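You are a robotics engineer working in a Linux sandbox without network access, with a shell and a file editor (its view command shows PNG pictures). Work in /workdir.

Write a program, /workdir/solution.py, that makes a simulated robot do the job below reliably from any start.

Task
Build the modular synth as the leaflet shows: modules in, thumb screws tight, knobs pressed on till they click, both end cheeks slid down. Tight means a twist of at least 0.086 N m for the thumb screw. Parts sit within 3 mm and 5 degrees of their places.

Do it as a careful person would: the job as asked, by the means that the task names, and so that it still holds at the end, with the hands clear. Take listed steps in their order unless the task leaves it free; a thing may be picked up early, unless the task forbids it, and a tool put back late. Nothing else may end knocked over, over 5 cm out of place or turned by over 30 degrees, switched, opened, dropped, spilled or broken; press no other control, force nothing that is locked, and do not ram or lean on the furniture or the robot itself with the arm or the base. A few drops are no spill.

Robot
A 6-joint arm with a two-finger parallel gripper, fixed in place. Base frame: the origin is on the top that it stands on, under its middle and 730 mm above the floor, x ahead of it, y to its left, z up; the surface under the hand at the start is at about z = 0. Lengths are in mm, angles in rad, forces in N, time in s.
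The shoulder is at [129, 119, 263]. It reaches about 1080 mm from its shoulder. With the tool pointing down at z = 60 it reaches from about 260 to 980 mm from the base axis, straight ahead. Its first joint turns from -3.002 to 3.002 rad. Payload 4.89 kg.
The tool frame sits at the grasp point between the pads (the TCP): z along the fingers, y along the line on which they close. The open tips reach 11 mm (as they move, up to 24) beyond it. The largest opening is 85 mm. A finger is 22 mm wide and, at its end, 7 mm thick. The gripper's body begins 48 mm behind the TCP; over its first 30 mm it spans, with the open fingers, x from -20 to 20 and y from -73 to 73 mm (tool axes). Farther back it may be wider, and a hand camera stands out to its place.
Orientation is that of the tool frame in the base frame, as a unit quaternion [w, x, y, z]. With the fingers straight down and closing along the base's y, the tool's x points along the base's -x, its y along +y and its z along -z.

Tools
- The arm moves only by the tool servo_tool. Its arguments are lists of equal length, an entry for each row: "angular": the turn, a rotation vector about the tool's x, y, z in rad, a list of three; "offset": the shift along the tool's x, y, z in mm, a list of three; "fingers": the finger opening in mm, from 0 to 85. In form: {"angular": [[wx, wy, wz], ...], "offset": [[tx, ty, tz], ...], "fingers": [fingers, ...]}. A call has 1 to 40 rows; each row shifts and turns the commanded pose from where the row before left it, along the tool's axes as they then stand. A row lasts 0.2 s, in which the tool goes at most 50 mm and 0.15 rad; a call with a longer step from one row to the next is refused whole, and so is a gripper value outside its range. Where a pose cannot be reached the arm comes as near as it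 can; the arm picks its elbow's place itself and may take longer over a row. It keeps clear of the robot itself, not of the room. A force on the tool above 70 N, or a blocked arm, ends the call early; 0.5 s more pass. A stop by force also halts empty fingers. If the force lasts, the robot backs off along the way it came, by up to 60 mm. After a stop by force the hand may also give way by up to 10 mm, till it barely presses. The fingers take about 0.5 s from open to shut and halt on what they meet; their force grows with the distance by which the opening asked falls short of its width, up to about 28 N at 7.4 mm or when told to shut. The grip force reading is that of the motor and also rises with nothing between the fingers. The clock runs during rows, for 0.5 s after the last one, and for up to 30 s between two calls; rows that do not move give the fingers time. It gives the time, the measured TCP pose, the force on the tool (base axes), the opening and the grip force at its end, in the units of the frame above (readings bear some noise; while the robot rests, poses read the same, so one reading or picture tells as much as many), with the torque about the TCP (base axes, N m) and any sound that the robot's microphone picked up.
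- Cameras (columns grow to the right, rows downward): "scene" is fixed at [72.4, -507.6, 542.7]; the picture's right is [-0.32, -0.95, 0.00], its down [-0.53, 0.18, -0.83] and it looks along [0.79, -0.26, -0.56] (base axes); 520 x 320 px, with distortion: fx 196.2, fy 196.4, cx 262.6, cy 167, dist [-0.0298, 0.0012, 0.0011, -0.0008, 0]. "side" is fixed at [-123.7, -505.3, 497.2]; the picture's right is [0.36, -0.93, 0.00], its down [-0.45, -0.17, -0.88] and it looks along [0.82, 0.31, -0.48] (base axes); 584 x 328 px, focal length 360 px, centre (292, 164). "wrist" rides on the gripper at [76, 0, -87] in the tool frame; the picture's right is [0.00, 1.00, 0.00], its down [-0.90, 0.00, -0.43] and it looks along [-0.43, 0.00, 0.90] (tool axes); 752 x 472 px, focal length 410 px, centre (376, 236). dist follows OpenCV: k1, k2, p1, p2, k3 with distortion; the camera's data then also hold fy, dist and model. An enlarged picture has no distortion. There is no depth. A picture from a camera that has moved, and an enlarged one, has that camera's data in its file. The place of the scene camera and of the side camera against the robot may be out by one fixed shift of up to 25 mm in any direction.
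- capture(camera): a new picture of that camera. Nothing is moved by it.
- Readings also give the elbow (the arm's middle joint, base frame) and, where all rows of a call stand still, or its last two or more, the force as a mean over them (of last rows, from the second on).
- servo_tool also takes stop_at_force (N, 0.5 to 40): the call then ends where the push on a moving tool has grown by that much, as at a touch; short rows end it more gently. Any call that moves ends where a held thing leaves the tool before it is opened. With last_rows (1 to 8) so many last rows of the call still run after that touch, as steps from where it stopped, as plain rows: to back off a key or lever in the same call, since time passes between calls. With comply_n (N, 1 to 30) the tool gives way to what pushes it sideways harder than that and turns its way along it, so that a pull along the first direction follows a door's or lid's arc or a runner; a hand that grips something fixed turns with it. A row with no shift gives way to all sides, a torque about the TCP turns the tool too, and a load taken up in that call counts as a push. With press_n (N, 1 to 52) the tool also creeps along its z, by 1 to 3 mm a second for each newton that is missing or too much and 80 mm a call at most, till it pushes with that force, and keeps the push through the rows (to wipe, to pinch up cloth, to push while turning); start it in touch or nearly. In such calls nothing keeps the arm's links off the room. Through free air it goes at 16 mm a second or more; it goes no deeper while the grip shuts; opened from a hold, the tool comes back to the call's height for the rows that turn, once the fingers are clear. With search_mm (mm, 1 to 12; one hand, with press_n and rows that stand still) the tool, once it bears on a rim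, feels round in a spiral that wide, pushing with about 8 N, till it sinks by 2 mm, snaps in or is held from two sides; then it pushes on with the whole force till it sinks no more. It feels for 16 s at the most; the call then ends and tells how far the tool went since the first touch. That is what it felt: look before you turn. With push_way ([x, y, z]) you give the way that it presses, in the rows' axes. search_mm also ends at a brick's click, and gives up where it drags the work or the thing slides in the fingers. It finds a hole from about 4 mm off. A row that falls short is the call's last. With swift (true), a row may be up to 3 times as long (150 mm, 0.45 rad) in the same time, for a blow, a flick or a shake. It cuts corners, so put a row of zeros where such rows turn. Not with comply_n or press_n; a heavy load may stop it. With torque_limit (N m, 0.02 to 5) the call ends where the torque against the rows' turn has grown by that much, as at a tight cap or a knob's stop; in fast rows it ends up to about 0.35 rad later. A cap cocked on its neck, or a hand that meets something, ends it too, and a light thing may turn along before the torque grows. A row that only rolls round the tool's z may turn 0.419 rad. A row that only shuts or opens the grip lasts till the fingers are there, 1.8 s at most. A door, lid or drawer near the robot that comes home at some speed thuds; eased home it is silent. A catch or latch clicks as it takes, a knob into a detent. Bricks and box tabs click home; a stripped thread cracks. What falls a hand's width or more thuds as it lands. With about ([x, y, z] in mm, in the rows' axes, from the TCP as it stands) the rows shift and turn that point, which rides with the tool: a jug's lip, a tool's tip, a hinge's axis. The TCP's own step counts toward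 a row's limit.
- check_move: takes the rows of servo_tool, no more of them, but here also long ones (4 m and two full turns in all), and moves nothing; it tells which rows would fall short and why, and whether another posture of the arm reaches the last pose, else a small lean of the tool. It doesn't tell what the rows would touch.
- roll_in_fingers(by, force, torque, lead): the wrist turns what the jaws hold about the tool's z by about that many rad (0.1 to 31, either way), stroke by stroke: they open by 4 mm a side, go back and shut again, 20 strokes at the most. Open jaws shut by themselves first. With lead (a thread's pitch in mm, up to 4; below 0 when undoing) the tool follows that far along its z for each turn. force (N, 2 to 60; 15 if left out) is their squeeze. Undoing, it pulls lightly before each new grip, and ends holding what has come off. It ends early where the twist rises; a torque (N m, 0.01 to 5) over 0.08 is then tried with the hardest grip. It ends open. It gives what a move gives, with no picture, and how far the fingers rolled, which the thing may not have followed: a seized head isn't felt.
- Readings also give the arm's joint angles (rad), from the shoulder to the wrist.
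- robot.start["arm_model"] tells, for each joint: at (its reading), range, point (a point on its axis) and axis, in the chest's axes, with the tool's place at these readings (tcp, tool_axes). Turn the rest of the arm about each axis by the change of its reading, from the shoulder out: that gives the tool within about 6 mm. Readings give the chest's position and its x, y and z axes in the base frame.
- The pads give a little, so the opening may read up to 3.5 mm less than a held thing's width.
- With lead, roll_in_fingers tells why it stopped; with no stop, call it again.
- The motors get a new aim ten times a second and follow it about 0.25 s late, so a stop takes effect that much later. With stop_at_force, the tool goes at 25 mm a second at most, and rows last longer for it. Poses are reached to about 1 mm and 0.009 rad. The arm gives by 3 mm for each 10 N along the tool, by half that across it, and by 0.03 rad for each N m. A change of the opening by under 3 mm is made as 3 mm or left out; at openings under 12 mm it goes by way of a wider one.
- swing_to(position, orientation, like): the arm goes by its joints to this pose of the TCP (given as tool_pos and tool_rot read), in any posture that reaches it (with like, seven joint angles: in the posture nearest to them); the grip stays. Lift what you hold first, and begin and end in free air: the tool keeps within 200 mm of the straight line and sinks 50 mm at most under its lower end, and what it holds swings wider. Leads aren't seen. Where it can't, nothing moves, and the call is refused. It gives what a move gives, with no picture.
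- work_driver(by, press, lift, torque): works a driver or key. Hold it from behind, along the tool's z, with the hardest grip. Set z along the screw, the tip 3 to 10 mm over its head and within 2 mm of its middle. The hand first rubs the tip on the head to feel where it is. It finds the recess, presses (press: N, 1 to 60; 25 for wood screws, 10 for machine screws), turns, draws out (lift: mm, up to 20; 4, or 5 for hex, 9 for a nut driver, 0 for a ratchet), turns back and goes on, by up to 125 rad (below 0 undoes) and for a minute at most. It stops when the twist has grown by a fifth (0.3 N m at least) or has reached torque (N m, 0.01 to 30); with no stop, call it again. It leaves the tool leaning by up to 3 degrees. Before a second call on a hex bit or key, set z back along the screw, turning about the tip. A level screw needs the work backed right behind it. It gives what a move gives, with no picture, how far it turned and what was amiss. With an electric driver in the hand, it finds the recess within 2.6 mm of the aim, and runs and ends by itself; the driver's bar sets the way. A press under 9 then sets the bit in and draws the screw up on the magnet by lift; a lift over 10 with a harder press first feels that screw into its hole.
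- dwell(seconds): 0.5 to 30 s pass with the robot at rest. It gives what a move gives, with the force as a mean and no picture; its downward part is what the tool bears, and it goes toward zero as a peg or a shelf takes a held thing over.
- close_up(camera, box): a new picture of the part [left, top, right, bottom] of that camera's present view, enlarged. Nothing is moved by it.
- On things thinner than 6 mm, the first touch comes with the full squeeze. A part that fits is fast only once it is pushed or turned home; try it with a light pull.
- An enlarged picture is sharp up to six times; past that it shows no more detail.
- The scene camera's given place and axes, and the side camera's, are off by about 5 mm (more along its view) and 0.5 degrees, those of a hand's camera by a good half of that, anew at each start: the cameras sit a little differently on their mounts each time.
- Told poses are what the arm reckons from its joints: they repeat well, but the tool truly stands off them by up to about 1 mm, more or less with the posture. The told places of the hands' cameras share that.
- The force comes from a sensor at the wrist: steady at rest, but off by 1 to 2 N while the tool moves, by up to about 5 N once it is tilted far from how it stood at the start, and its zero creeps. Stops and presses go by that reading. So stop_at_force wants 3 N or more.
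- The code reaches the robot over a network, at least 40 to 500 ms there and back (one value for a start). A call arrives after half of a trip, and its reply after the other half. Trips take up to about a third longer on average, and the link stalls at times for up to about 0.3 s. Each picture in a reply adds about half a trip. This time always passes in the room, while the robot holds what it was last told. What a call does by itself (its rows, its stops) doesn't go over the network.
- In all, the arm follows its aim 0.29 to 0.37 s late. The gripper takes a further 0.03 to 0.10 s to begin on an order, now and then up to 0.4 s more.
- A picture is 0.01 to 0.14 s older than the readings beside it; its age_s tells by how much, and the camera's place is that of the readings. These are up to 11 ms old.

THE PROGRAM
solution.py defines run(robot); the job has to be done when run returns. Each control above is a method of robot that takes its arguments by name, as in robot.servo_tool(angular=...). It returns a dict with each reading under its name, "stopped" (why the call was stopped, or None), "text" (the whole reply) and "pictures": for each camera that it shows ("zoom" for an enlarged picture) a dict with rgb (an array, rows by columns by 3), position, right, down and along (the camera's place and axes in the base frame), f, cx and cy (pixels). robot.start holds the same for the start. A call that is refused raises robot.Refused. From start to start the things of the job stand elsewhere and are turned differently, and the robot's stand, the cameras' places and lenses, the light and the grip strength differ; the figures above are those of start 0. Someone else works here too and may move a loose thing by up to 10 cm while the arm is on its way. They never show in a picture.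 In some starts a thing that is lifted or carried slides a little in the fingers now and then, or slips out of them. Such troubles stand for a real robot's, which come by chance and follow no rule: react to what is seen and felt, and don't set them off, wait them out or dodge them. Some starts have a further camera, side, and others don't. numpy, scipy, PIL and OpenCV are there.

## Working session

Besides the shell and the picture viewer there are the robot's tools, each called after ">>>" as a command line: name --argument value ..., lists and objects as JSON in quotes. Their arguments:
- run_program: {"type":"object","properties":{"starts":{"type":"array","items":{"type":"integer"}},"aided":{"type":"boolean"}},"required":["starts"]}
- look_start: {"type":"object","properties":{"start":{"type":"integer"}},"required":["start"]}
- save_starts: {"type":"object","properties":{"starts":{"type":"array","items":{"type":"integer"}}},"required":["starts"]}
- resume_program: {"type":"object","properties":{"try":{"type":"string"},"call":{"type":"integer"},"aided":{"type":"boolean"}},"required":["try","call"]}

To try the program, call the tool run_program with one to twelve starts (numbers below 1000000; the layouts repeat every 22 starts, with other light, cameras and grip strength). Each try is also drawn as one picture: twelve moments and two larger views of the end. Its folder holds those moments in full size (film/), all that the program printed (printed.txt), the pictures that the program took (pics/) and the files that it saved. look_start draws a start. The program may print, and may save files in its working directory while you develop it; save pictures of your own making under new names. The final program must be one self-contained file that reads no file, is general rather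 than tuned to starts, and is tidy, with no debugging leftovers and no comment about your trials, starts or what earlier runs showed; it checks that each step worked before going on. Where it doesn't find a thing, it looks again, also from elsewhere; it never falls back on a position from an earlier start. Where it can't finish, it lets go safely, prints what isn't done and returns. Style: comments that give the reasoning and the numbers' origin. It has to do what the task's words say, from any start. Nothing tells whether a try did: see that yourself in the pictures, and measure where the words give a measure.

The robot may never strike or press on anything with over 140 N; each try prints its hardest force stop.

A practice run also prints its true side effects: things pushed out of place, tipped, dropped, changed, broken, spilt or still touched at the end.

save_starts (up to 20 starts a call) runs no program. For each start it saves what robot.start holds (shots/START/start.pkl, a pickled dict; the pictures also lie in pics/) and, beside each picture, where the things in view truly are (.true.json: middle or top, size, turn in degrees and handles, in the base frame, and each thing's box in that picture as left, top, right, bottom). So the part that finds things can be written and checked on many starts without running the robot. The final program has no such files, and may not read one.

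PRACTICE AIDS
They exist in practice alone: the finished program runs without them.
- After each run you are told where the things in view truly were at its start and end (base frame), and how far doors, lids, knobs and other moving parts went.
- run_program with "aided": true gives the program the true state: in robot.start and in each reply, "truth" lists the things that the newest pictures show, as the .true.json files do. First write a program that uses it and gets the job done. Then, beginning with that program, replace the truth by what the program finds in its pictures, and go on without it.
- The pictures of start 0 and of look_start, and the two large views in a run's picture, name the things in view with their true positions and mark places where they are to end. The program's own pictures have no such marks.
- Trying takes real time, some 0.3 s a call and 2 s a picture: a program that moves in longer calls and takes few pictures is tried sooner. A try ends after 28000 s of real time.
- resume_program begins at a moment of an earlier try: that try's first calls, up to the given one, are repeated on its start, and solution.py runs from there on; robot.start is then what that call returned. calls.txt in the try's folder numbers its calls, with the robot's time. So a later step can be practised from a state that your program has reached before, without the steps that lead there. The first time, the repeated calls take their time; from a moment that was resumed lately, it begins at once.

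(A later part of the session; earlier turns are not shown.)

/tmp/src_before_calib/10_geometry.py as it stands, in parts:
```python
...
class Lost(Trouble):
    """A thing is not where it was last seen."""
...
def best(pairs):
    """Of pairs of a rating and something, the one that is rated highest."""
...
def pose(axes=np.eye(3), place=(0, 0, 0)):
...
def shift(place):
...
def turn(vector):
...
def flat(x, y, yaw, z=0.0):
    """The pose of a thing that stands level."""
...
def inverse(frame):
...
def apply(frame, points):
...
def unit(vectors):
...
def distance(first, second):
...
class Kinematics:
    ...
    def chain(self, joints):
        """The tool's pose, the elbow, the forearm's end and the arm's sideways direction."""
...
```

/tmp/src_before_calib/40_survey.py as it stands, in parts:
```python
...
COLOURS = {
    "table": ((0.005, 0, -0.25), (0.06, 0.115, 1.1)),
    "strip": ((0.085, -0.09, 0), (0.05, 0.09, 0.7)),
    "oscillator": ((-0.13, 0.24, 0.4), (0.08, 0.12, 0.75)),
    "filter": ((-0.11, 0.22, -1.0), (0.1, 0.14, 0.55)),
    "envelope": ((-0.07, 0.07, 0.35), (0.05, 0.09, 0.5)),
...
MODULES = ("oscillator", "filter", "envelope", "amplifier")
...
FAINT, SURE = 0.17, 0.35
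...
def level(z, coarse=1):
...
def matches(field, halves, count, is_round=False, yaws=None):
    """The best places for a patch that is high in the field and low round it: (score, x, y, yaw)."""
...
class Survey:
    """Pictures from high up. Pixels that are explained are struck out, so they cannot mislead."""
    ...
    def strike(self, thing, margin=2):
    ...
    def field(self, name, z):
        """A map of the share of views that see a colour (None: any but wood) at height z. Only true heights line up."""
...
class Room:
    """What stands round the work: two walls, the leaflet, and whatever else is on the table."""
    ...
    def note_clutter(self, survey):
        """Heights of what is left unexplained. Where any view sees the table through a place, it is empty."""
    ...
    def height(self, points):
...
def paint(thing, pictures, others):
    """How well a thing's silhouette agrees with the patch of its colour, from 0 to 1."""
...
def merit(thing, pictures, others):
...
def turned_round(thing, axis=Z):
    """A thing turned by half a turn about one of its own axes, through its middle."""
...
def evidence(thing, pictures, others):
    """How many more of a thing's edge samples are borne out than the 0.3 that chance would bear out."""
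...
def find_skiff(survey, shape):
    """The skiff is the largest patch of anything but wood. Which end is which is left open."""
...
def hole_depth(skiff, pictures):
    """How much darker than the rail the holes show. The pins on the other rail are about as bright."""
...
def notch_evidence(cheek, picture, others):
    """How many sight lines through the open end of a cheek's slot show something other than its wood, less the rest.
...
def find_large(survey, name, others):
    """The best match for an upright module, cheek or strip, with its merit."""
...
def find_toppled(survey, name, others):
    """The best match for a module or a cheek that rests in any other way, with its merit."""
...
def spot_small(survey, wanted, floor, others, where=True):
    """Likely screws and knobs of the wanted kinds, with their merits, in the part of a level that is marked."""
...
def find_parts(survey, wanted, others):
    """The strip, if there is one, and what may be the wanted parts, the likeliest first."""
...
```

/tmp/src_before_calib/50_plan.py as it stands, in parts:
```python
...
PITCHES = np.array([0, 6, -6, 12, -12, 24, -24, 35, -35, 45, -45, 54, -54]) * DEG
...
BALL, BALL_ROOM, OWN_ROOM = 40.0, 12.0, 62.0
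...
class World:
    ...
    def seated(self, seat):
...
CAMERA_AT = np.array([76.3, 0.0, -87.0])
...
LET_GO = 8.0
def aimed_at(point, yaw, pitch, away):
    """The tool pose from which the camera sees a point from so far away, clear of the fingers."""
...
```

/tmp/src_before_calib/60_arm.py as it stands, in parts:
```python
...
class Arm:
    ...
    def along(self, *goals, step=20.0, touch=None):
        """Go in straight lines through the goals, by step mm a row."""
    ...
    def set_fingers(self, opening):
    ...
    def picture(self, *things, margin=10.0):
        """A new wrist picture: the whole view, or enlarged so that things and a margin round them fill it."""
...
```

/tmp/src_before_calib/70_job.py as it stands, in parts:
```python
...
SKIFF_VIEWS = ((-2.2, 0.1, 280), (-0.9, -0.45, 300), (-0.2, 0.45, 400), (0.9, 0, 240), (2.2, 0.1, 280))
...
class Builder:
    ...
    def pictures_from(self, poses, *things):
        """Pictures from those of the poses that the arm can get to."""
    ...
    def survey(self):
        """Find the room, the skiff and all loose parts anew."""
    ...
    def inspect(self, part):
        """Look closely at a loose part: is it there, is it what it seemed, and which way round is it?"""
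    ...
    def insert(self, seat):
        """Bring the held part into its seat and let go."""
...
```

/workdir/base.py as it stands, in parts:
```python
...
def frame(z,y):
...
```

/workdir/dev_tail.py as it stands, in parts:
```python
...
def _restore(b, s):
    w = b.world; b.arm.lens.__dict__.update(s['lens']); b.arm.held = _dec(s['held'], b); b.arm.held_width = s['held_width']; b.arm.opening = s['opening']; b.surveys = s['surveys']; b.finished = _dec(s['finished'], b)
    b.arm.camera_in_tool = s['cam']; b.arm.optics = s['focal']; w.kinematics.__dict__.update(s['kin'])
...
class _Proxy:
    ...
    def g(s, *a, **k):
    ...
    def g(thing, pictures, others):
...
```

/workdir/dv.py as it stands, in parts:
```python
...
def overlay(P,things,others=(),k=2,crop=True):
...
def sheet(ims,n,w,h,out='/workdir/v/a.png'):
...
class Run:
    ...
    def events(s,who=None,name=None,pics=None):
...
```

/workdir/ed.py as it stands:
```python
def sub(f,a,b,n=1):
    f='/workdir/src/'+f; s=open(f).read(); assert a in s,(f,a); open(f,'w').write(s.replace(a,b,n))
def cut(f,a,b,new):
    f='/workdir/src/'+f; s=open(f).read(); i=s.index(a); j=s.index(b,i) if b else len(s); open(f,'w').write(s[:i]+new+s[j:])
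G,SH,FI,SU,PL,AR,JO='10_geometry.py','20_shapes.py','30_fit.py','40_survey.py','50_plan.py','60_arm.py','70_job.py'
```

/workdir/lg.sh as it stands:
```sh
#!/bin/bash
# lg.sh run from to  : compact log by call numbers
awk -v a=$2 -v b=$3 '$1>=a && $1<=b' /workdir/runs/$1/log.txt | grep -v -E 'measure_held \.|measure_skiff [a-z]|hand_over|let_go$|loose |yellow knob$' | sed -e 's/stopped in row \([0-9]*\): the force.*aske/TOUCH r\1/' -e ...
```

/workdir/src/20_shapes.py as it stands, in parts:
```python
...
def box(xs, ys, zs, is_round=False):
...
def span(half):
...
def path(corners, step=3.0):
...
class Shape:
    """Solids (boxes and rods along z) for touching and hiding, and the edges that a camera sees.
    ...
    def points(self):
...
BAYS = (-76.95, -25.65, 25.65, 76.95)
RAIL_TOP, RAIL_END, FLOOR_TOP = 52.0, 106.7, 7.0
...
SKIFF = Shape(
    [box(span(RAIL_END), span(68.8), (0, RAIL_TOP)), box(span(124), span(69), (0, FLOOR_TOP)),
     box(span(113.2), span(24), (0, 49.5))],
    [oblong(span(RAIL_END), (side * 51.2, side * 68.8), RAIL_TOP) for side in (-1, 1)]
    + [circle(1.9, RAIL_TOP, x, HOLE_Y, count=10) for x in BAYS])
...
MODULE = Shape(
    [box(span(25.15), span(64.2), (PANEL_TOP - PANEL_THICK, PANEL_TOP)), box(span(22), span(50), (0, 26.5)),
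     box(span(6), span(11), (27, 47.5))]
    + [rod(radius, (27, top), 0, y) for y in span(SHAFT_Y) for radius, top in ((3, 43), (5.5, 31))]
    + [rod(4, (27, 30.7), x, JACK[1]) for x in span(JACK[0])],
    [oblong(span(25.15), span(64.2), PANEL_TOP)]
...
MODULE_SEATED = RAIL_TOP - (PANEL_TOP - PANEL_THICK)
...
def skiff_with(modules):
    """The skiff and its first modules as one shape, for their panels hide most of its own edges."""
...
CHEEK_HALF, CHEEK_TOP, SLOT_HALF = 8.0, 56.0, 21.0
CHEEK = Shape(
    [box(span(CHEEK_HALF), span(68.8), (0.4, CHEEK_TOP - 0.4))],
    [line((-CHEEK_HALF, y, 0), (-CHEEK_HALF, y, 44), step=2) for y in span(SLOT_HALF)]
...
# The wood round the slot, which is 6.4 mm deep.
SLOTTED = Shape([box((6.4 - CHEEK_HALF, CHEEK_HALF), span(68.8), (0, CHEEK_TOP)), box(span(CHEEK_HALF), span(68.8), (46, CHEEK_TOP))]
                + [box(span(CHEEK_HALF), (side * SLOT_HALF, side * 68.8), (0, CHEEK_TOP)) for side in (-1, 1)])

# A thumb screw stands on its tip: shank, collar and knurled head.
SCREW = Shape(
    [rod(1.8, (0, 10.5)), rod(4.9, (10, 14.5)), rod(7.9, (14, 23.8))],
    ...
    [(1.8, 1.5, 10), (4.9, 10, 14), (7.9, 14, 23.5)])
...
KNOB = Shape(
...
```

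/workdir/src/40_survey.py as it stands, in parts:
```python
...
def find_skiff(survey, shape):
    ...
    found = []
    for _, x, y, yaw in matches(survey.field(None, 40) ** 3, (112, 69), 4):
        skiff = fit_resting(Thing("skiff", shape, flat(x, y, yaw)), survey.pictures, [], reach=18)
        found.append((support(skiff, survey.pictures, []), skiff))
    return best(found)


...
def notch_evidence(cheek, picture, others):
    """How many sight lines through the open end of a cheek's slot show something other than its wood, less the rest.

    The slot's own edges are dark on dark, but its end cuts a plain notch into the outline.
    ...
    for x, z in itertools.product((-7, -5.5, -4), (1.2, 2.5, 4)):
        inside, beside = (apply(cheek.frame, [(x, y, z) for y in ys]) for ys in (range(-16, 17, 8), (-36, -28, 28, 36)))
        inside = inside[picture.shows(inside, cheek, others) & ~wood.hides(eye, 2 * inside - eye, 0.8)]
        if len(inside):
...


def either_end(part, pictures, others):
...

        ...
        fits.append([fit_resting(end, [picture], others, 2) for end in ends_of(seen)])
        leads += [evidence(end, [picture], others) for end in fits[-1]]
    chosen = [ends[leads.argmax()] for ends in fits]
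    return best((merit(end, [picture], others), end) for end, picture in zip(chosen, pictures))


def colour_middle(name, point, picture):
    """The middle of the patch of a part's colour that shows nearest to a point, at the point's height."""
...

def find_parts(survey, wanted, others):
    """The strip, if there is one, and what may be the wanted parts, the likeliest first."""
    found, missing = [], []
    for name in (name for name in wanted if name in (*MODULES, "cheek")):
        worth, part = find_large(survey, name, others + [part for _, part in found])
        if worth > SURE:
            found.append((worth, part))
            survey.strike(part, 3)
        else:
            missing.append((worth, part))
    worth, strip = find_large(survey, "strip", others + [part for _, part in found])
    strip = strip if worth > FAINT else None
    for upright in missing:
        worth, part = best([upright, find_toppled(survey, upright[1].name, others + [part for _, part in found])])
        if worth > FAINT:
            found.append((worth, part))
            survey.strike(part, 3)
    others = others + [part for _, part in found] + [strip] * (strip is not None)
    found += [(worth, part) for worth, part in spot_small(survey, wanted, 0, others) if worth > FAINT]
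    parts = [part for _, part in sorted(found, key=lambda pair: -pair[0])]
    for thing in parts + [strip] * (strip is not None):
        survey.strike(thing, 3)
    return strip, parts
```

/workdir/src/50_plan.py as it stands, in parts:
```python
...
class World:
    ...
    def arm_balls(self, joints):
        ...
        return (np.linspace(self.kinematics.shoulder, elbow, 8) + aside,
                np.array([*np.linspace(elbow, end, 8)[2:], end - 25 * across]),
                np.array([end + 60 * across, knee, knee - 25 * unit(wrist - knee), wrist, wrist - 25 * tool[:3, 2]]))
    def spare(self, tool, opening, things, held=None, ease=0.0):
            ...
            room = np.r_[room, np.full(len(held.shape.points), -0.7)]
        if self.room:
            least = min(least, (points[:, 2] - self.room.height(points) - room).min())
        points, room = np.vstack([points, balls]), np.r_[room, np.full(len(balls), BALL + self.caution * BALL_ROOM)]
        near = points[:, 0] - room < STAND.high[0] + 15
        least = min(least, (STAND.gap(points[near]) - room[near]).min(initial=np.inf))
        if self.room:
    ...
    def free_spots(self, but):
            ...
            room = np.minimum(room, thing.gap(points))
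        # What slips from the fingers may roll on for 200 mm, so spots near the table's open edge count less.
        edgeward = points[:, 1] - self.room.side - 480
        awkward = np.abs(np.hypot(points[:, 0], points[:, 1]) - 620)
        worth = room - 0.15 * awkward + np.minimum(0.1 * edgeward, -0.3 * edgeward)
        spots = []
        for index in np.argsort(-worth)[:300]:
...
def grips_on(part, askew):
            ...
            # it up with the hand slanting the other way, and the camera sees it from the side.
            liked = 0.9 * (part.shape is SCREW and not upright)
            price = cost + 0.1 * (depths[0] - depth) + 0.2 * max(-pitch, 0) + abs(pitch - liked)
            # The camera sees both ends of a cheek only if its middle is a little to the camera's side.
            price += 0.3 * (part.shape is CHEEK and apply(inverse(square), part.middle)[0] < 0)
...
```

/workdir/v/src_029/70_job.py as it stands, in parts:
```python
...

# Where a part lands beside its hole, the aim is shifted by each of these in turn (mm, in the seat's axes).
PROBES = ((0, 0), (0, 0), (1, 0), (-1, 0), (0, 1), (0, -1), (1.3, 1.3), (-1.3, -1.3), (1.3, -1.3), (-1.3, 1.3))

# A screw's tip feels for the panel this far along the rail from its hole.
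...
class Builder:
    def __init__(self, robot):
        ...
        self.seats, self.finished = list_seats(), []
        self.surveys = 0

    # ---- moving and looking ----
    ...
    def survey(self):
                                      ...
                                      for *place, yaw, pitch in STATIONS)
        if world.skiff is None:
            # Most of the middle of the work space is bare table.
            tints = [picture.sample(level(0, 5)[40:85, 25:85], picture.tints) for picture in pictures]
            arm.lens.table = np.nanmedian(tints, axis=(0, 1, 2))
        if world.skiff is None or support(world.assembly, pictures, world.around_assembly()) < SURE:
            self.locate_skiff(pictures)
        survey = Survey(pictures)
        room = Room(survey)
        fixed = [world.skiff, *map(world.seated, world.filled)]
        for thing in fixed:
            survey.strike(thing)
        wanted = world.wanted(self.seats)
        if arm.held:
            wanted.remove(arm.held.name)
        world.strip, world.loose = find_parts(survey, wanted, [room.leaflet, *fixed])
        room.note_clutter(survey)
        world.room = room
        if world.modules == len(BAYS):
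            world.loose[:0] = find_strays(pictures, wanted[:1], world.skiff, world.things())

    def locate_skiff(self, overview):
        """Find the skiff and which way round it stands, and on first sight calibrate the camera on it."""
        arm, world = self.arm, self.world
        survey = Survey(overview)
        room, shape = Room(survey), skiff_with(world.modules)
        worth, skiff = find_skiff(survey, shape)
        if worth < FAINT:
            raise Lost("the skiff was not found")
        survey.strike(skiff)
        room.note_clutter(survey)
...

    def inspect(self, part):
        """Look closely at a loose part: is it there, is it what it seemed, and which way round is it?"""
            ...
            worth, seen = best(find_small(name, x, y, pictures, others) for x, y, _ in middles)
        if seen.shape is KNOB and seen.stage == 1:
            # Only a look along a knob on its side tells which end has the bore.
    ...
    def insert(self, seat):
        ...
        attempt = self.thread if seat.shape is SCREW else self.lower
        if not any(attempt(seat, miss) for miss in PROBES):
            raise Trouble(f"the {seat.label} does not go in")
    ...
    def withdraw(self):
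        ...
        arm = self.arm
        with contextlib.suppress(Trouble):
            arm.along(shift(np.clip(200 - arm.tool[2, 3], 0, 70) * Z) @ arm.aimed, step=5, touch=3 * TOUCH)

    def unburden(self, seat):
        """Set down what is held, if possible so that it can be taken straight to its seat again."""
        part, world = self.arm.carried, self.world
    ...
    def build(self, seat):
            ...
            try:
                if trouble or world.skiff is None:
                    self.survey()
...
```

View /workdir/v/a.png

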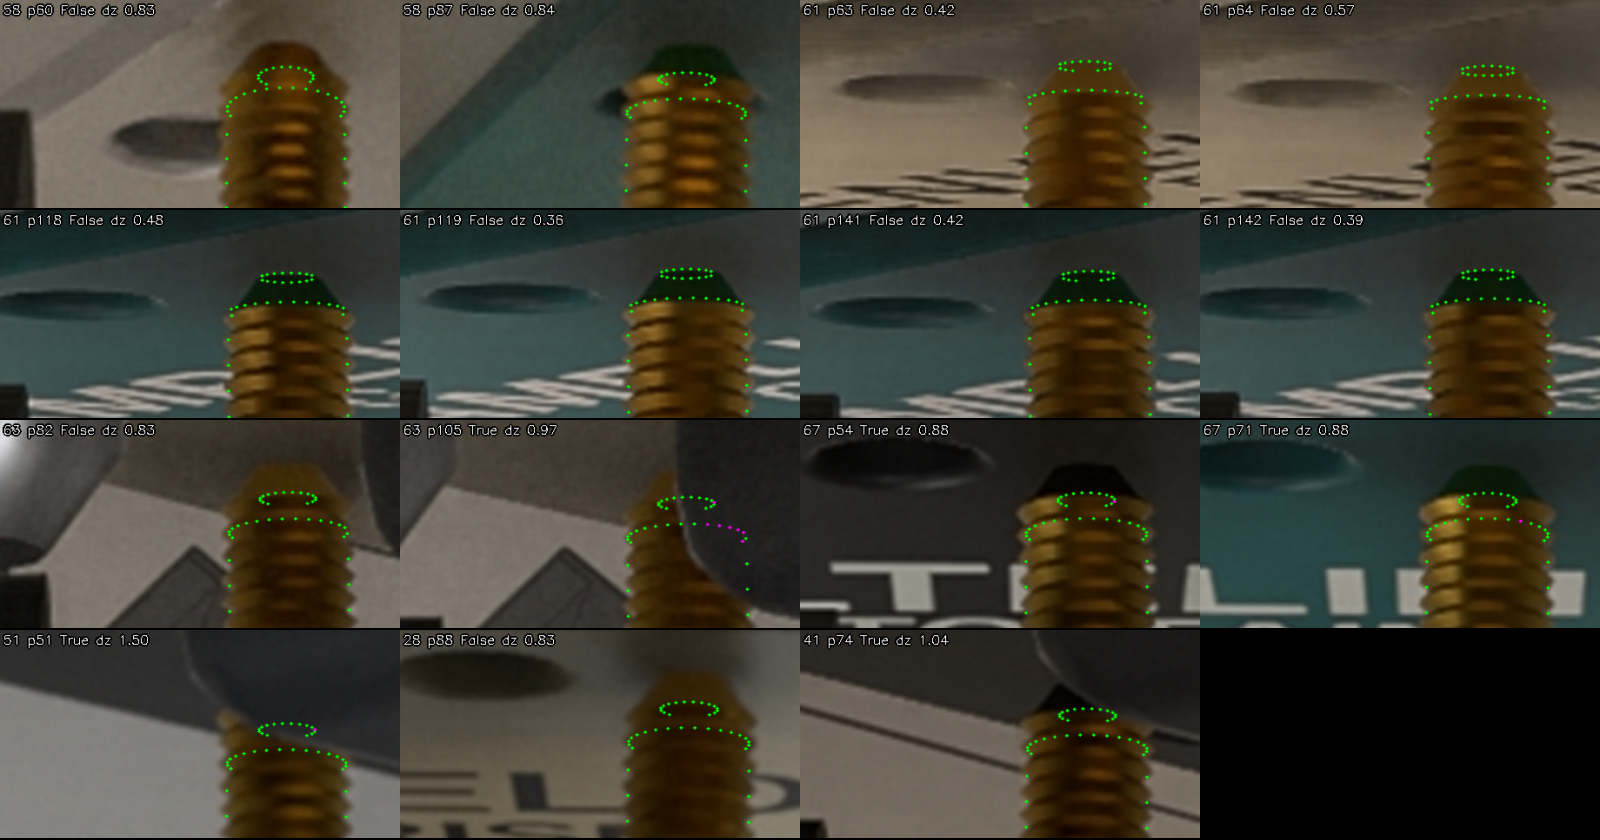

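```bash
cd /workdir && cat t35.py t36.py | head -60; cat > /tmp/e.py <<'E'
from ed import *
# shapes
cut(SH,'SLOTTED = Shape(','\n# A thumb screw stands','''SLOTTED = Shape(
    [box((6.4 - CHEEK_HALF, CHEEK_HALF), span(68.8), (0, CHEEK_TOP)), box(span(CHEEK_HALF), span(68.8), (46, CHEEK_TOP))]
    + [box(span(CHEEK_HALF), (side * SLOT_HALF, side * 68.8), (0, CHEEK_TOP)) for side in (-1, 1)])
''')
sub(SH,'''SLOTTED = Shape(
    [box((6.4 - CHEEK_HALF, CHEEK_HALF), span(68.8), (0, CHEEK_TOP)), box(span(CHEEK_HALF), span(68.8), (46, CHEEK_TOP))]
''','''SLOTTED = Shape(
    [box((-1.6, CHEEK_HALF), span(68.8), (0, CHEEK_TOP)), box(span(CHEEK_HALF), span(68.8), (46, CHEEK_TOP))]
''')
# survey
sub(SU,'''    for _, x, y, yaw in matches(survey.field(None, 40) ** 3, (112, 69), 4):
        skiff = fit_resting(Thing("skiff", shape, flat(x, y, yaw)), survey.pictures, [], reach=18)
        found.append((support(skiff, survey.pictures, []), skiff))
    return best(found)''','''    for score, x, y, yaw in matches(survey.field(None, 40) ** 3, (112, 69), 4):
        skiff = fit_resting(Thing("skiff", shape, flat(x, y, yaw)), survey.pictures, [], reach=18)
        found.append((score * support(skiff, survey.pictures, []), skiff))
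    return best(found)[1]''')
sub(SU,'''    """How many sight lines through the open end of a cheek's slot show something other than its wood, less the rest.
''','''    """How many more sight lines through the open end of a cheek's slot miss its wood than meet it.
''')
sub(SU,'''        inside, beside = (apply(cheek.frame, [(x, y, z) for y in ys]) for ys in (range(-16, 17, 8), (-36, -28, 28, 36)))
''','''        inside = apply(cheek.frame, [(x, y, z) for y in (-16, -8, 0, 8, 16)])
        beside = apply(cheek.frame, [(x, y, z) for y in (-36, -28, 28, 36)])
''')
sub(SU,'''        leads += [evidence(end, [picture], others) for end in fits[-1]]
''','''        leads += [evidence(end, [picture], others) for end in fits[-1]]
        if part.shape is CHEEK:
            leads += [2 * notch_evidence(end, picture, others) for end in fits[-1]]
''')
sub(SU,'''def colour_middle(''','''def any_rest(module, pictures, others):
    """A module in the way of resting that its edges bear out best. Only an upright one shows its name."""
    level_place = flat(*module.bulk[:2], np.arctan2(-module.frame[0, 1], module.frame[1, 1]))
    fits = [fit_resting(module.at(level_place @ rest), pictures, others, 10) for rest in itertools.chain(*RESTS[MODULE])]
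    seen = max(fits, key=lambda fitted: evidence(fitted, pictures, others))
    named = [Thing(name, MODULE, seen.frame) for name in (MODULES if seen.stage == 0 else [module.name])]
    return max(named, key=lambda guess: paint(guess, pictures, others))


def colour_middle(''')
sub(SU,'''    level_place = flat(*module.bulk[:2], np.arctan2(-module.frame[0, 1], module.frame[1, 1]))
    fits = [fit_resting(module.at(level_place @ rest), pictures, others, 10) for rest in itertools.chain(*RESTS[MODULE])]
''','''    spot = flat(*module.bulk[:2], np.arctan2(-module.frame[0, 1], module.frame[1, 1]))
    fits = [fit_resting(module.at(spot @ rest), pictures, others, 10) for rest in itertools.chain(*RESTS[MODULE])]
''')
cut(SU,'def find_parts(',None,'''def find_parts(survey, wanted, others):
    """The strip, if there is one, and what may be the wanted parts, the likeliest first."""
    found, missing = [], []

    def known():
        return others + [part for _, part in found]

    def keep(worth, part, least):
        if worth > least:
            found.append((worth, part))
            survey.strike(part, 3)
        return worth > least

    for name in wanted:
        if name in (*MODULES, "cheek") and not keep(*find_large(survey, name, known()), SURE):
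            missing.append(name)
    worth, strip = find_large(survey, "strip", known())
    strips = [strip] * bool(worth > FAINT)
    for name in missing:
        keep(*best([find_large(survey, name, known()), find_toppled(survey, name, known())]), FAINT)
    for worth, part in list(spot_small(survey, wanted, 0, known() + strips)):
        keep(worth, part, FAINT)
    for strip in strips:
        survey.strike(strip, 3)
    return next(iter(strips), None), [part for _, part in sorted(found, key=lambda pair: -pair[0])]
''')
# plan
sub(PL,'''                np.array([*np.linspace(elbow, end, 8)[2:], end - 25 * across]),''','''                np.array([*np.linspace(elbow, end, 8)[2:], end - 25 * across, end + 30 * unit(end - elbow)]),''')
sub(PL,'''        if self.room:
            least = min(least, (points[:, 2] - self.room.height(points) - room).min())
''','''        if self.room:
            rims = (balls[:, None] + BALL * np.array([X, -X, Y, -Y, -Z])).reshape(-1, 3)
            least = min(least, (points[:, 2] - self.room.height(points) - room).min(),
                        (rims[:, 2] - self.room.height(rims)).min())
''')
sub(PL,'''        # What slips from the fingers may roll on for 200 mm, so spots near the table's open edge count less.
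        edgeward = points[:, 1] - self.room.side - 480
        awkward = np.abs(np.hypot(points[:, 0], points[:, 1]) - 620)
        worth = room - 0.15 * awkward + np.minimum(0.1 * edgeward, -0.3 * edgeward)
''','''        # Near the wall the hand is cramped, and near the open edge a part that slips may roll off the table.
        outlying = np.abs(points[:, 1] - self.room.side - 480)
        awkward = np.abs(np.hypot(points[:, 0], points[:, 1]) - 620)
        worth = room - 0.15 * awkward - 0.3 * outlying
''')
sub(PL,'''            liked = 0.9 * (part.shape is SCREW and not upright)
            price = cost + 0.1 * (depths[0] - depth) + 0.2 * max(-pitch, 0) + abs(pitch - liked)
''','''            # The more it slants now, the steeper the camera will look down on the hole.
            strain = 3 * abs(pitch - PITCHES.max()) if part.shape is SCREW and not upright else abs(pitch)
            price = cost + 0.1 * (depths[0] - depth) + 0.2 * max(-pitch, 0) + strain
''')
# job
sub(JO,'''# Where a part lands beside its hole, the aim is shifted by each of these in turn (mm, in the seat's axes).
PROBES = ((0, 0), (0, 0), (1, 0), (-1, 0), (0, 1), (0, -1), (1.3, 1.3), (-1.3, -1.3), (1.3, -1.3), (-1.3, 1.3))
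''','''# Where a part lands beside its hole, the aim is shifted by each of these in turn (mm towards the camera,
# and across). A picture tells least about the distance along its line of sight.
PROBES = ((0, 0), (0.5, 0), (-0.8, 0), (1.5, 0), (0, 1), (0, -1), (2.5, 0), (-1.8, 0), (1, 1), (1, -1), (3.5, 0),
          (-2.8, 0))
''')
sub(JO,'''        if not any(attempt(seat, miss) for miss in PROBES):''','''        x, y, _ = apply(inverse(world.seated(seat).frame) @ arm.tool, CAMERA_AT)
        if not any(attempt(seat, turn(np.arctan2(y, x) * Z)[:2, :2] @ miss) for miss in PROBES):''')
sub(JO,'''        self.surveys = 0
''','''        self.surveys, self.is_calibrated = 0, False
''')
sub(JO,'''        if world.skiff is None:
            # Most of the middle of the work space is bare table.
            tints = [picture.sample(level(0, 5)[40:85, 25:85], picture.tints) for picture in pictures]
            arm.lens.table = np.nanmedian(tints, axis=(0, 1, 2))
        if world.skiff is None or support(''','''        if not self.is_calibrated:
            arm.lens.error = pose()
            # Most of the middle of the work space is bare table.
            tints = [picture.sample(level(0, 5)[40:85, 25:85], picture.tints) for picture in pictures]
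            arm.lens.table = np.nanmedian(tints, axis=(0, 1, 2))
        if not self.is_calibrated or support(''')
cut(JO,'        room, shape = Room(survey), skiff_with','    def inspect(','''        room = Room(survey)
        skiff = find_skiff(survey, skiff_with(world.modules))
        survey.strike(skiff)
        room.note_clutter(survey)
        world.room, world.skiff, world.strip, world.loose = room, Thing("skiff", SKIFF, skiff.frame), None, []
        top = apply(skiff.frame, RAIL_TOP * Z)
        outward = np.arctan2(top[1], top[0] - 60) - 0.25
        views = [aimed_at(top, outward + yaw, pitch, away) for yaw, pitch, away in SKIFF_VIEWS]
        pictures = self.pictures_from(views, skiff)
        ends = [fit_resting(end, pictures, [], reach=12) for end in (skiff, turned_round(skiff))]
        if not self.is_calibrated:
            ends = [calibrate(arm.lens, ends[0], pictures)]
            ends.append(turned_round(ends[0]))
        skiff = max(ends, key=lambda end: evidence(end, pictures, []) if world.modules else hole_depth(end, pictures))
        if not self.is_calibrated:
            skiff = calibrate(arm.lens, skiff, pictures + overview)
        # The bare skiff's edges are all sharp, and bear it out by about 0.9.
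        if support(skiff, pictures, []) < (SURE if world.modules else 0.6):
            raise Lost("what looked like the skiff is something else")
        world.skiff, self.is_calibrated = world.skiff.at(skiff.frame), True

''')
sub(JO,'''                if trouble or world.skiff is None:''','''                if trouble or not self.surveys:''')
sub(JO,'''        if seen.shape is KNOB and seen.stage == 1:''','''        if seen.shape is MODULE and seen.stage > 0:
            seen = any_rest(seen, pictures, others)
        if seen.shape is KNOB and seen.stage == 1:''')
sub(JO,'''        with contextlib.suppress(Trouble):
            arm.along(shift(np.clip(''','''        with contextlib.suppress(Trouble):
            # A grasp that broke off half done is undone first, or the part would drop later on.
            if arm.held is None and arm.opening < arm.width - 3:
                arm.set_fingers(arm.width + LET_GO)
            arm.along(shift(np.clip(''')
E
./py /tmp/e.py; sed -i "s/b.surveys = s\['surveys'\];/b.surveys = s['surveys']; b.is_calibrated = True;/" dev_tail.py
```

```text
# stats of measure_seated heights
import glob,re,collections,numpy as np
H=collections.defaultdict(list)
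for f in sorted(glob.glob('runs/02[3479]_*/log.txt')):
    L=open(f).read().splitlines()
    for i,l in enumerate(L):
        m=re.search(r'measure_seated (.*)',l)
        if m and ' in measure' not in l:
            for l2 in L[i+1:i+9]:
                m2=re.search(r'  -> (-?[\d.]+) TRUE \[[^,]*,[^,]*, ([\d.]+)\]',l2)
                if m2:
                    k=m.group(1).split()[-1]; k='screw' if 'screw' in m.group(1) else k
                    H[k,float(m2.group(2))].append((float(m2.group(1)),f[5:16])); break
for k in sorted(H):
    v=np.array([h for h,_ in H[k]]); print(k,len(v),np.percentile(v,[0,5,50,95,100]).round(1),collections.Counter(r for h,r in H[k] if abs(h-np.median(v))>1.3).most_common(4))
from dv import *
import re
def notch0(c,P):
    inside,beside=(np.median(P.sample(apply(c.frame,[(-5.5,s*y,1) for y in ys for s in (-1,1)]),P.tints)[:,2]) for ys in ((4,10,16),(27,33,39)))
    return np.nan_to_num(inside-beside)
for run in sorted(glob.glob('runs/02[23479]_*'))[int(sys.argv[1])::2]:
    if not os.path.exists(run+'/events.pkl'): continue
    R=Run(run); log=open(run+'/log.txt').read(); o=[]
    for w,r,th,P,O in itertools.islice(R.events(who=['either'],name='cheek'),5):
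        m=re.search(r' p%d .*TRUE.*tilt (\w+)'%P[-1].index,log); tilt=m.group(1) if m else '?'
        sc=np.zeros(4); ev=np.zeros(4); sp=[]
        for p in P:
            seen=fit_resting(th,[p],O,4); ends=[fit_resting(e,[p],O,2) for e in [seen]+[turned_round(seen,a) for a in (Z,X,Y)]]
            sc+=[notch_evidence(e,p,O) for e in ends]; ev+=[evidence(e,[p],O) for e in ends]; sp.append((support(ends[0],[p],O),paint(ends[0],[p],O)))
        a=max(sp,key=lambda s:s[0]*s[1]); dn=sc[0]-sc[1:].max(); de=ev[0]-ev[1:].max()
        if dn<8 or th.stage: o.append(f'[p{P[-1].index} s{th.stage} t{tilt} dn{dn:.0f} de{de:.0f} {sc.round()}]')
        open(f'/tmp/notch{sys.argv[1]}.txt','a').write(f'{dn} {de} {a[0]} {a[1]} {th.stage}\n')
    if o: print(run[5:],*o,flush=True)
```

```bash
cd /workdir && cat > /tmp/e.py <<'E'
from ed import *
sub(JO,'''        self.surveys, self.is_calibrated = 0, False
''','''        self.surveys, self.is_calibrated, self.has_skiff = 0, False, False
''')
sub(JO,"        if not self.is_calibrated or support(","        if not self.has_skiff or support(")
sub(JO,'''        survey = Survey(overview)
''','''        survey, self.has_skiff = Survey(overview), False
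''')
sub(JO,"        world.skiff, self.is_calibrated = world.skiff.at(skiff.frame), True","        world.skiff, self.is_calibrated, self.has_skiff = world.skiff.at(skiff.frame), True, True")
sub(JO,"if trouble or not self.surveys:","if trouble or not self.has_skiff:")
E
./py /tmp/e.py; sed -i "s/b.is_calibrated = True;/b.is_calibrated = b.has_skiff = True;/" dev_tail.py
cat > t46.py <<'E'
from dv import *
import re
for run in sys.argv[1:]:
    R=Run(run); t=open(R.d+'/log.txt').read(); o=[]
    for w,r,th,P,O in R.events(who=['measure_seated']):
        if th.shape not in (MODULE,CHEEK): continue
        m=re.search(r' p%d .*  -> (-?[\d.]+) TRUE \[[^,]*,[^,]*, ([\d.]+)\]'%P[0].index,t)
        if not m: continue
        h=float(m[1]); true=float(m[2])-(50 if th.shape is MODULE else 35); part=th.at(shift(-h*Z)@th.frame); rise=0 if th.shape is MODULE else 4.5
        if run.endswith('60') and h>3: 
            sk=next(x for x in O if x.name=='skiff'); part=min((th.at(sk.frame@flat(x,0,0,MODULE_SEATED)) for x in BAYS),key=lambda g:distance(g.frame,th.frame))
        seen=fit(part.at(shift(rise*Z)@part.frame),P,O,[[0,0,rise+3,0,0,0],[2.5,0,0,0,0,0],[0,2.5,0,0,0,0],[0,0,0,0,0,.01]],reach=rise+3)
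        print(run[-7:],th.name[:3],P[0].index,'true',true,'old',h,'new',round(seen.frame[2,3]-part.frame[2,3],2),'lat',round(np.linalg.norm((seen.frame-part.frame)[:2,3]),1),'m',round(r,2),round(merit(seen,P,O),2),flush=True)
E
(./py t46.py runs/029_start* > /tmp/a.txt & ./py t46.py runs/027_start* > /tmp/b.txt; wait); cat /tmp/a.txt /tmp/b.txt > /tmp/c.txt; awk '{k=($2=="che")?"c":"m"; n[k]++; a=$7-$5; b=$9-$5; s[k]+=a; q[k]+=a*a; u[k]+=b; v[k]+=b*b} END{for(k in n) print k,n[k],s[k]/n[k],sqrt(q[k]/n[k]),u[k]/n[k],sqrt(v[k]/n[k])}' /tmp/c.txt; awk '($7-$5)^2>1.2 || ($9-$5)^2>1.2' /tmp/c.txt | head -40
```

```text
m 133 1.0703 2.06377 -0.239925 0.529854
c 35 -0.126286 0.544143 -0.0165714 0.960762
start60 env 33 true 0.0 old 3.28 new -0.3 lat 2.8 m 0.44 0.63
start60 env 34 true 0.0 old 3.46 new -0.07 lat 2.6 m 0.42 0.62
start60 env 35 true 0.0 old 3.33 new -0.17 lat 2.6 m 0.43 0.64
start60 env 36 true 0.0 old 3.44 new -0.02 lat 2.6 m 0.43 0.63
start60 env 47 true 0.0 old 3.64 new 0.14 lat 2.5 m 0.44 0.64
start60 env 48 true 0.0 old 3.67 new 0.1 lat 2.5 m 0.43 0.63
start60 env 49 true 0.0 old 3.43 new -0.01 lat 2.4 m 0.44 0.64
start60 env 50 true 0.0 old 3.28 new -0.2 lat 2.5 m 0.43 0.64
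start60 env 60 true 0.0 old 3.26 new -0.24 lat 2.8 m 0.43 0.63
start60 env 61 true 0.0 old 3.59 new 0.02 lat 2.6 m 0.43 0.62
start60 env 62 true 0.0 old 3.65 new 0.16 lat 2.6 m 0.43 0.63
start60 env 63 true 0.0 old 3.39 new -0.18 lat 2.8 m 0.43 0.64
start60 env 74 true 0.0 old 3.42 new -0.1 lat 2.6 m 0.44 0.65
start60 env 75 true 0.0 old 3.33 new -0.16 lat 2.5 m 0.42 0.64
start60 env 76 true 0.0 old 3.26 new -0.28 lat 2.4 m 0.43 0.63
start60 env 77 true 0.0 old 3.18 new -0.35 lat 2.7 m 0.43 0.63
start60 env 88 true 0.0 old 3.43 new -0.07 lat 2.6 m 0.42 0.63
start60 env 89 true 0.0 old 3.64 new 0.11 lat 2.6 m 0.43 0.65
start60 env 90 true 0.0 old 3.23 new -0.26 lat 2.5 m 0.44 0.63
start60 env 91 true 0.0 old 3.38 new -0.11 lat 2.6 m 0.42 0.64
start60 env 102 true 0.0 old 3.35 new -0.15 lat 2.7 m 0.42 0.64
start60 env 103 true 0.0 old 3.2 new -0.32 lat 2.7 m 0.42 0.61
start60 env 104 true 0.0 old 3.25 new -0.29 lat 2.7 m 0.43 0.64
start60 env 105 true 0.0 old 3.42 new -0.15 lat 2.7 m 0.43 0.63
start60 env 115 true 0.0 old 3.3 new -0.26 lat 2.6 m 0.43 0.65
start60 env 116 true 0.0 old 3.39 new -0.12 lat 2.6 m 0.43 0.64
start60 env 117 true 0.0 old 3.39 new -0.21 lat 2.7 m 0.43 0.65
start60 env 118 true 0.0 old 3.43 new -0.23 lat 2.7 m 0.43 0.62
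start60 env 129 true 0.0 old 3.52 new -0.03 lat 2.7 m 0.43 0.64
start60 env 130 true 0.0 old 3.54 new -0.07 lat 2.8 m 0.43 0.63
start60 env 131 true 0.0 old 3.48 new -0.1 lat 2.7 m 0.42 0.65
start60 env 142 true 0.0 old 3.66 new 0.02 lat 2.8 m 0.42 0.64
start60 env 143 true 0.0 old 3.48 new -0.05 lat 2.6 m 0.42 0.63
start60 env 144 true 0.0 old 3.32 new -0.27 lat 2.7 m 0.44 0.62
start60 env 145 true 0.0 old 3.59 new -0.03 lat 2.7 m 0.43 0.65
start60 env 156 true 0.0 old 3.67 new 0.14 lat 2.7 m 0.42 0.64
start60 env 157 true 0.0 old 3.52 new -0.09 lat 2.8 m 0.43 0.64
start60 env 158 true 0.0 old 3.48 new -0.07 lat 2.7 m 0.43 0.65
start60 env 159 true 0.0 old 3.49 new -0.07 lat 2.7 m 0.42 0.64
start60 env 169 true 0.0 old 3.52 new -0.06 lat 2.9 m 0.42 0.62
```

```bash
cd /workdir && awk '(($7-$5)^2>0.9 || ($9-$5)^2>0.9) && $1!="start60"' /tmp/c.txt | head -30; ./lg.sh 029_start60 78 112 150 | grep -v '~servo\|support' | head -30
```

```text
start61 fil 29 true 0.0 old 1.08 new 1.02 lat 0.2 m 0.56 0.57
start63 osc 21 true 0.0 old -1.08 new -1.24 lat 0.2 m 0.49 0.49
start63 fil 27 true 0.0 old -0.59 new -1.41 lat 0.9 m 0.54 0.58
start63 env 33 true 0.0 old -1.0 new -1.27 lat 0.2 m 0.4 0.41
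start63 amp 39 true 0.0 old -1.34 new -1.37 lat 0.0 m 0.5 0.5
start63 che 213 true 0.0 old 1.04 new -0.31 lat 0.6 m 0.61 0.71
start64 che 153 true 0.0 old -1.0 new -1.12 lat 0.3 m 0.6 0.71
start68 che 135 true 0.0 old 1.01 new 1.14 lat 0.2 m 0.62 0.63
start46 che 141 true 0.0 old 0.22 new 1.14 lat 2.0 m 0.61 0.63
start48 osc 21 true 0.0 old -0.5 new -1.04 lat 1.1 m 0.36 0.41
start48 env 33 true 0.0 old -0.96 new -1.0 lat 0.0 m 0.35 0.35
start48 amp 39 true 0.0 old -1.03 new -1.32 lat 0.4 m 0.34 0.34
start48 che 143 true 0.0 old -1.06 new -0.48 lat 1.0 m 0.29 0.33
start52 fil 27 true 0.0 old -0.99 new -1.05 lat 0.1 m 0.48 0.47
start52 amp 39 true 0.0 old -0.95 new -0.98 lat 0.0 m 0.44 0.44
start54 che 174 true 0.0 old -0.29 new 4.49 lat 4.5 m 0.52 0.58
start56 amp 41 true 0.0 old 0.05 new 2.32 lat 2.1 m 0.42 0.38
 78 p31 193 fit_held 0.83 moved 0.7 0.2deg
 78 p31 193 held [-36.5 0.1 40.6] [0.811, 0.003, -0.585] <envelope [ 620.4 -226. 89.3] yaw -101.7> TRUE [621.0, -226.0, 89.0] yaw -102.0 tilt 0
 78 p31 193 refit envelope module .
 78 p31 193 skiff <skiff [ 625.8 -199.9 25.9] yaw -101.8> seat <envelope [ 620.5 -225. 49.6] yaw -101.8>
 81 p32 202 fit_held 0.85 moved 0.5 0.4deg
 81 p32 202 held [-36.9 -0.3 40.5] [0.815, 0.003, -0.579] <envelope [ 620.6 -225.3 49.5] yaw -101.7> TRUE [621.0, -226.0, 50.0] yaw -101.0 tilt 0
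 81 p32 202 -> True height -0.1
 83 p32 208 finish envelope module 0
 83 p32 208 measure_seated envelope module
 85 p33 212 merit 0.44 in measure_seated
 85 p33 212 -> 3.28 TRUE [622.0, -226.0, 50.0] yaw -101.0 tilt 0
 85 p33 212 press envelope module 3.28 22
 89 p33 224 measure_seated envelope module
 91 p34 226 merit 0.42 in measure_seated
 91 p34 226 -> 3.46 TRUE [622.0, -226.0, 50.0] yaw -101.0 tilt 0
 91 p34 226 press envelope module 3.46 28
 95 p34 239 measure_seated envelope module
 97 p35 241 merit 0.43 in measure_seated
 97 p35 241 -> 3.33 TRUE [622.0, -226.0, 50.0] yaw -101.0 tilt 0
 97 p35 241 press envelope module 3.33 34
 101 p35 254 measure_seated envelope module
 103 p36 256 merit 0.43 in measure_seated
 103 p36 256 -> 3.44 TRUE [622.0, -226.0, 50.0] yaw -101.0 tilt 0
 103 p36 256 !!! Trouble the envelope module is not home: it stands 3.4 mm high
 103 p36 256 withdraw
 104 p36 259 survey
```

```bash
cd /workdir && cat > /tmp/t.py <<'E'
import re,glob,numpy as np,collections
T=collections.defaultdict(list)
for f in sorted(glob.glob('/workdir/runs/02[3479]_*/log.txt')):
    if 'start62' in f or 'start66' in f: continue
    for m in re.finditer(r'either_end (\S+) <([a-z ]+) \[(.*?)\].*stage (\d)\n.*-> (True|False) .*?(?:TRUE \[(.*?)\].*)?\n',open(f).read()):
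        p=np.array(m[3].split(),float); k=m[2].split()[-1]; k='module' if k not in ('knob','cheek') else k
        tr=m[6] and np.linalg.norm(np.array(m[6].split(','),float)-p)<6
        T[k,m[5],bool(tr)].append(float(m[1]))
        if m[5]=='False': print(f[14:25],m[0][:80].replace('\n',' '))
for k in sorted(T): print(k,len(T[k]),np.percentile(T[k],[0,2,10,50,100]).round(2))
E
./py /tmp/t.py
```

```text
023_start1/ either_end 0.21 <red knob [  99.8 -300.4    9.3] yaw 94.2 z[-0.07, 1.0, 0.0]> st
023_start1/ either_end 0.34 <cheek [ 395.3 -547.    28. ] yaw 133.8> stage 0  539 p169   195
023_start1/ either_end 0.31 <cheek [ 395.4 -546.9   28. ] yaw 133.8> stage 0  564 p181   200
023_start1/ either_end 0.33 <cheek [ 395.4 -546.8   28. ] yaw 133.8> stage 0  589 p193   205
023_start10 either_end 0.34 <cheek [ 909.3 -243.9   28. ] yaw 18.9> stage 0  461 p137   1705
024_start37 either_end 0.00 <oscillator [819.2 140.3  20.9] yaw -91.1 z[-0.01, -0.71, -0.7]>
029_start63 either_end 0.22 <cheek [ 839.  -503.4   27.6] yaw -178.0> stage 0  636 p194   21
029_start63 either_end 0.28 <cheek [ 839.2 -503.5   28. ] yaw -177.9> stage 0  640 p196   21
029_start63 either_end 0.33 <cheek [ 824.7 -221.1   28. ] yaw 165.0> stage 0  714 p227   232
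029_start63 either_end 0.32 <cheek [ 827.8 -222.1   28. ] yaw 164.4> stage 0  770 p252   244
029_start63 either_end 0.34 <cheek [ 827.5 -221.6   28. ] yaw 164.3> stage 0  795 p264   249
029_start63 either_end 0.32 <cheek [ 827.7 -221.9   28. ] yaw 164.4> stage 0  818 p275   254
029_start63 either_end 0.32 <cheek [ 827.7 -221.8   28. ] yaw 164.3> stage 0  843 p287   259
029_start63 either_end 0.33 <cheek [ 830.2 -222.5   28. ] yaw 163.7> stage 0  899 p312   271
029_start63 either_end 0.27 <cheek [ 830.2 -221.8   28. ] yaw 163.1> stage 0  922 p323   276
029_start63 either_end 0.31 <cheek [ 832.9 -223.3   28. ] yaw 162.8> stage 0  978 p348   288
('cheek', 'False', False) 14 [0.22 0.23 0.27 0.32 0.34]
('cheek', 'True', True) 100 [0.35 0.36 0.38 0.54 0.79]
('knob', 'False', False) 1 [0.21 0.21 0.21 0.21 0.21]
('knob', 'True', False) 119 [0.39 0.59 0.62 0.7  0.8 ]
('knob', 'True', True) 241 [0.53 0.57 0.67 0.72 0.81]
('module', 'False', False) 1 [0. 0. 0. 0. 0.]
('module', 'True', True) 225 [0.41 0.46 0.53 0.65 0.79]
```

```bash
cd /workdir && cat > /tmp/t.py <<'E'
import sys; sys.path.insert(0,'/workdir')
from dv import *
ims=[]
for run,pics in (('029_start63',[194,227,323]),('023_start1',[181]),('023_start10',[137])):
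  R=Run(run)
  for w,r,th,P,O in R.events(who=['either'],pics=pics):
    for p in P:
        f=fit_resting(th,[p],O,4); m=p.silhouette(f,0); t=p.tints[m]-R.lens.table
        print(run,p.index,round(support(f,[p],O),2),round(paint(f,[p],O),2),np.percentile(t,[10,50,90],axis=0).T.round(2).tolist())
        ims+=[overlay(p,[f],O,k=1,crop=False),np.uint8(np.dstack([p.likeness(COLOURS['cheek'])*255]*3))]
sheet(ims,4,300,190)
E
./py /tmp/t.py
```

```text
029_start63 193 0.92 0.24 [[0.08, 0.18, 0.22], [-0.15, -0.09, 0.03], [-1.19, -0.91, -0.68]]
029_start63 194 0.76 0.08 [[0.03, 0.09, 0.13], [0.02, 0.06, 0.1], [-0.82, -0.72, -0.62]]
029_start63 226 0.61 0.47 [[0.13, 0.21, 0.24], [-0.16, -0.13, -0.0], [-0.96, -0.74, -0.61]]
029_start63 227 0.73 0.45 [[0.05, 0.14, 0.2], [-0.11, -0.03, 0.12], [-1.44, -1.22, -0.49]]
029_start63 322 0.59 0.47 [[0.13, 0.21, 0.24], [-0.16, -0.12, -0.0], [-1.0, -0.78, -0.64]]
029_start63 323 0.72 0.38 [[0.05, 0.14, 0.2], [-0.1, -0.02, 0.12], [-1.49, -1.26, -0.52]]
023_start1 180 0.81 0.63 [[0.12, 0.2, 0.23], [-0.16, -0.12, 0.0], [-0.69, -0.62, -0.39]]
023_start1 181 0.74 0.44 [[0.05, 0.13, 0.2], [-0.11, -0.03, 0.12], [-1.39, -1.05, -0.31]]
023_start10 136 0.87 0.83 [[0.09, 0.14, 0.19], [-0.11, -0.04, 0.03], [-1.1, -0.92, -0.49]]
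023_start10 137 0.76 0.45 [[0.1, 0.2, 0.24], [-0.17, -0.1, 0.04], [-1.29, -1.08, -0.64]]
```

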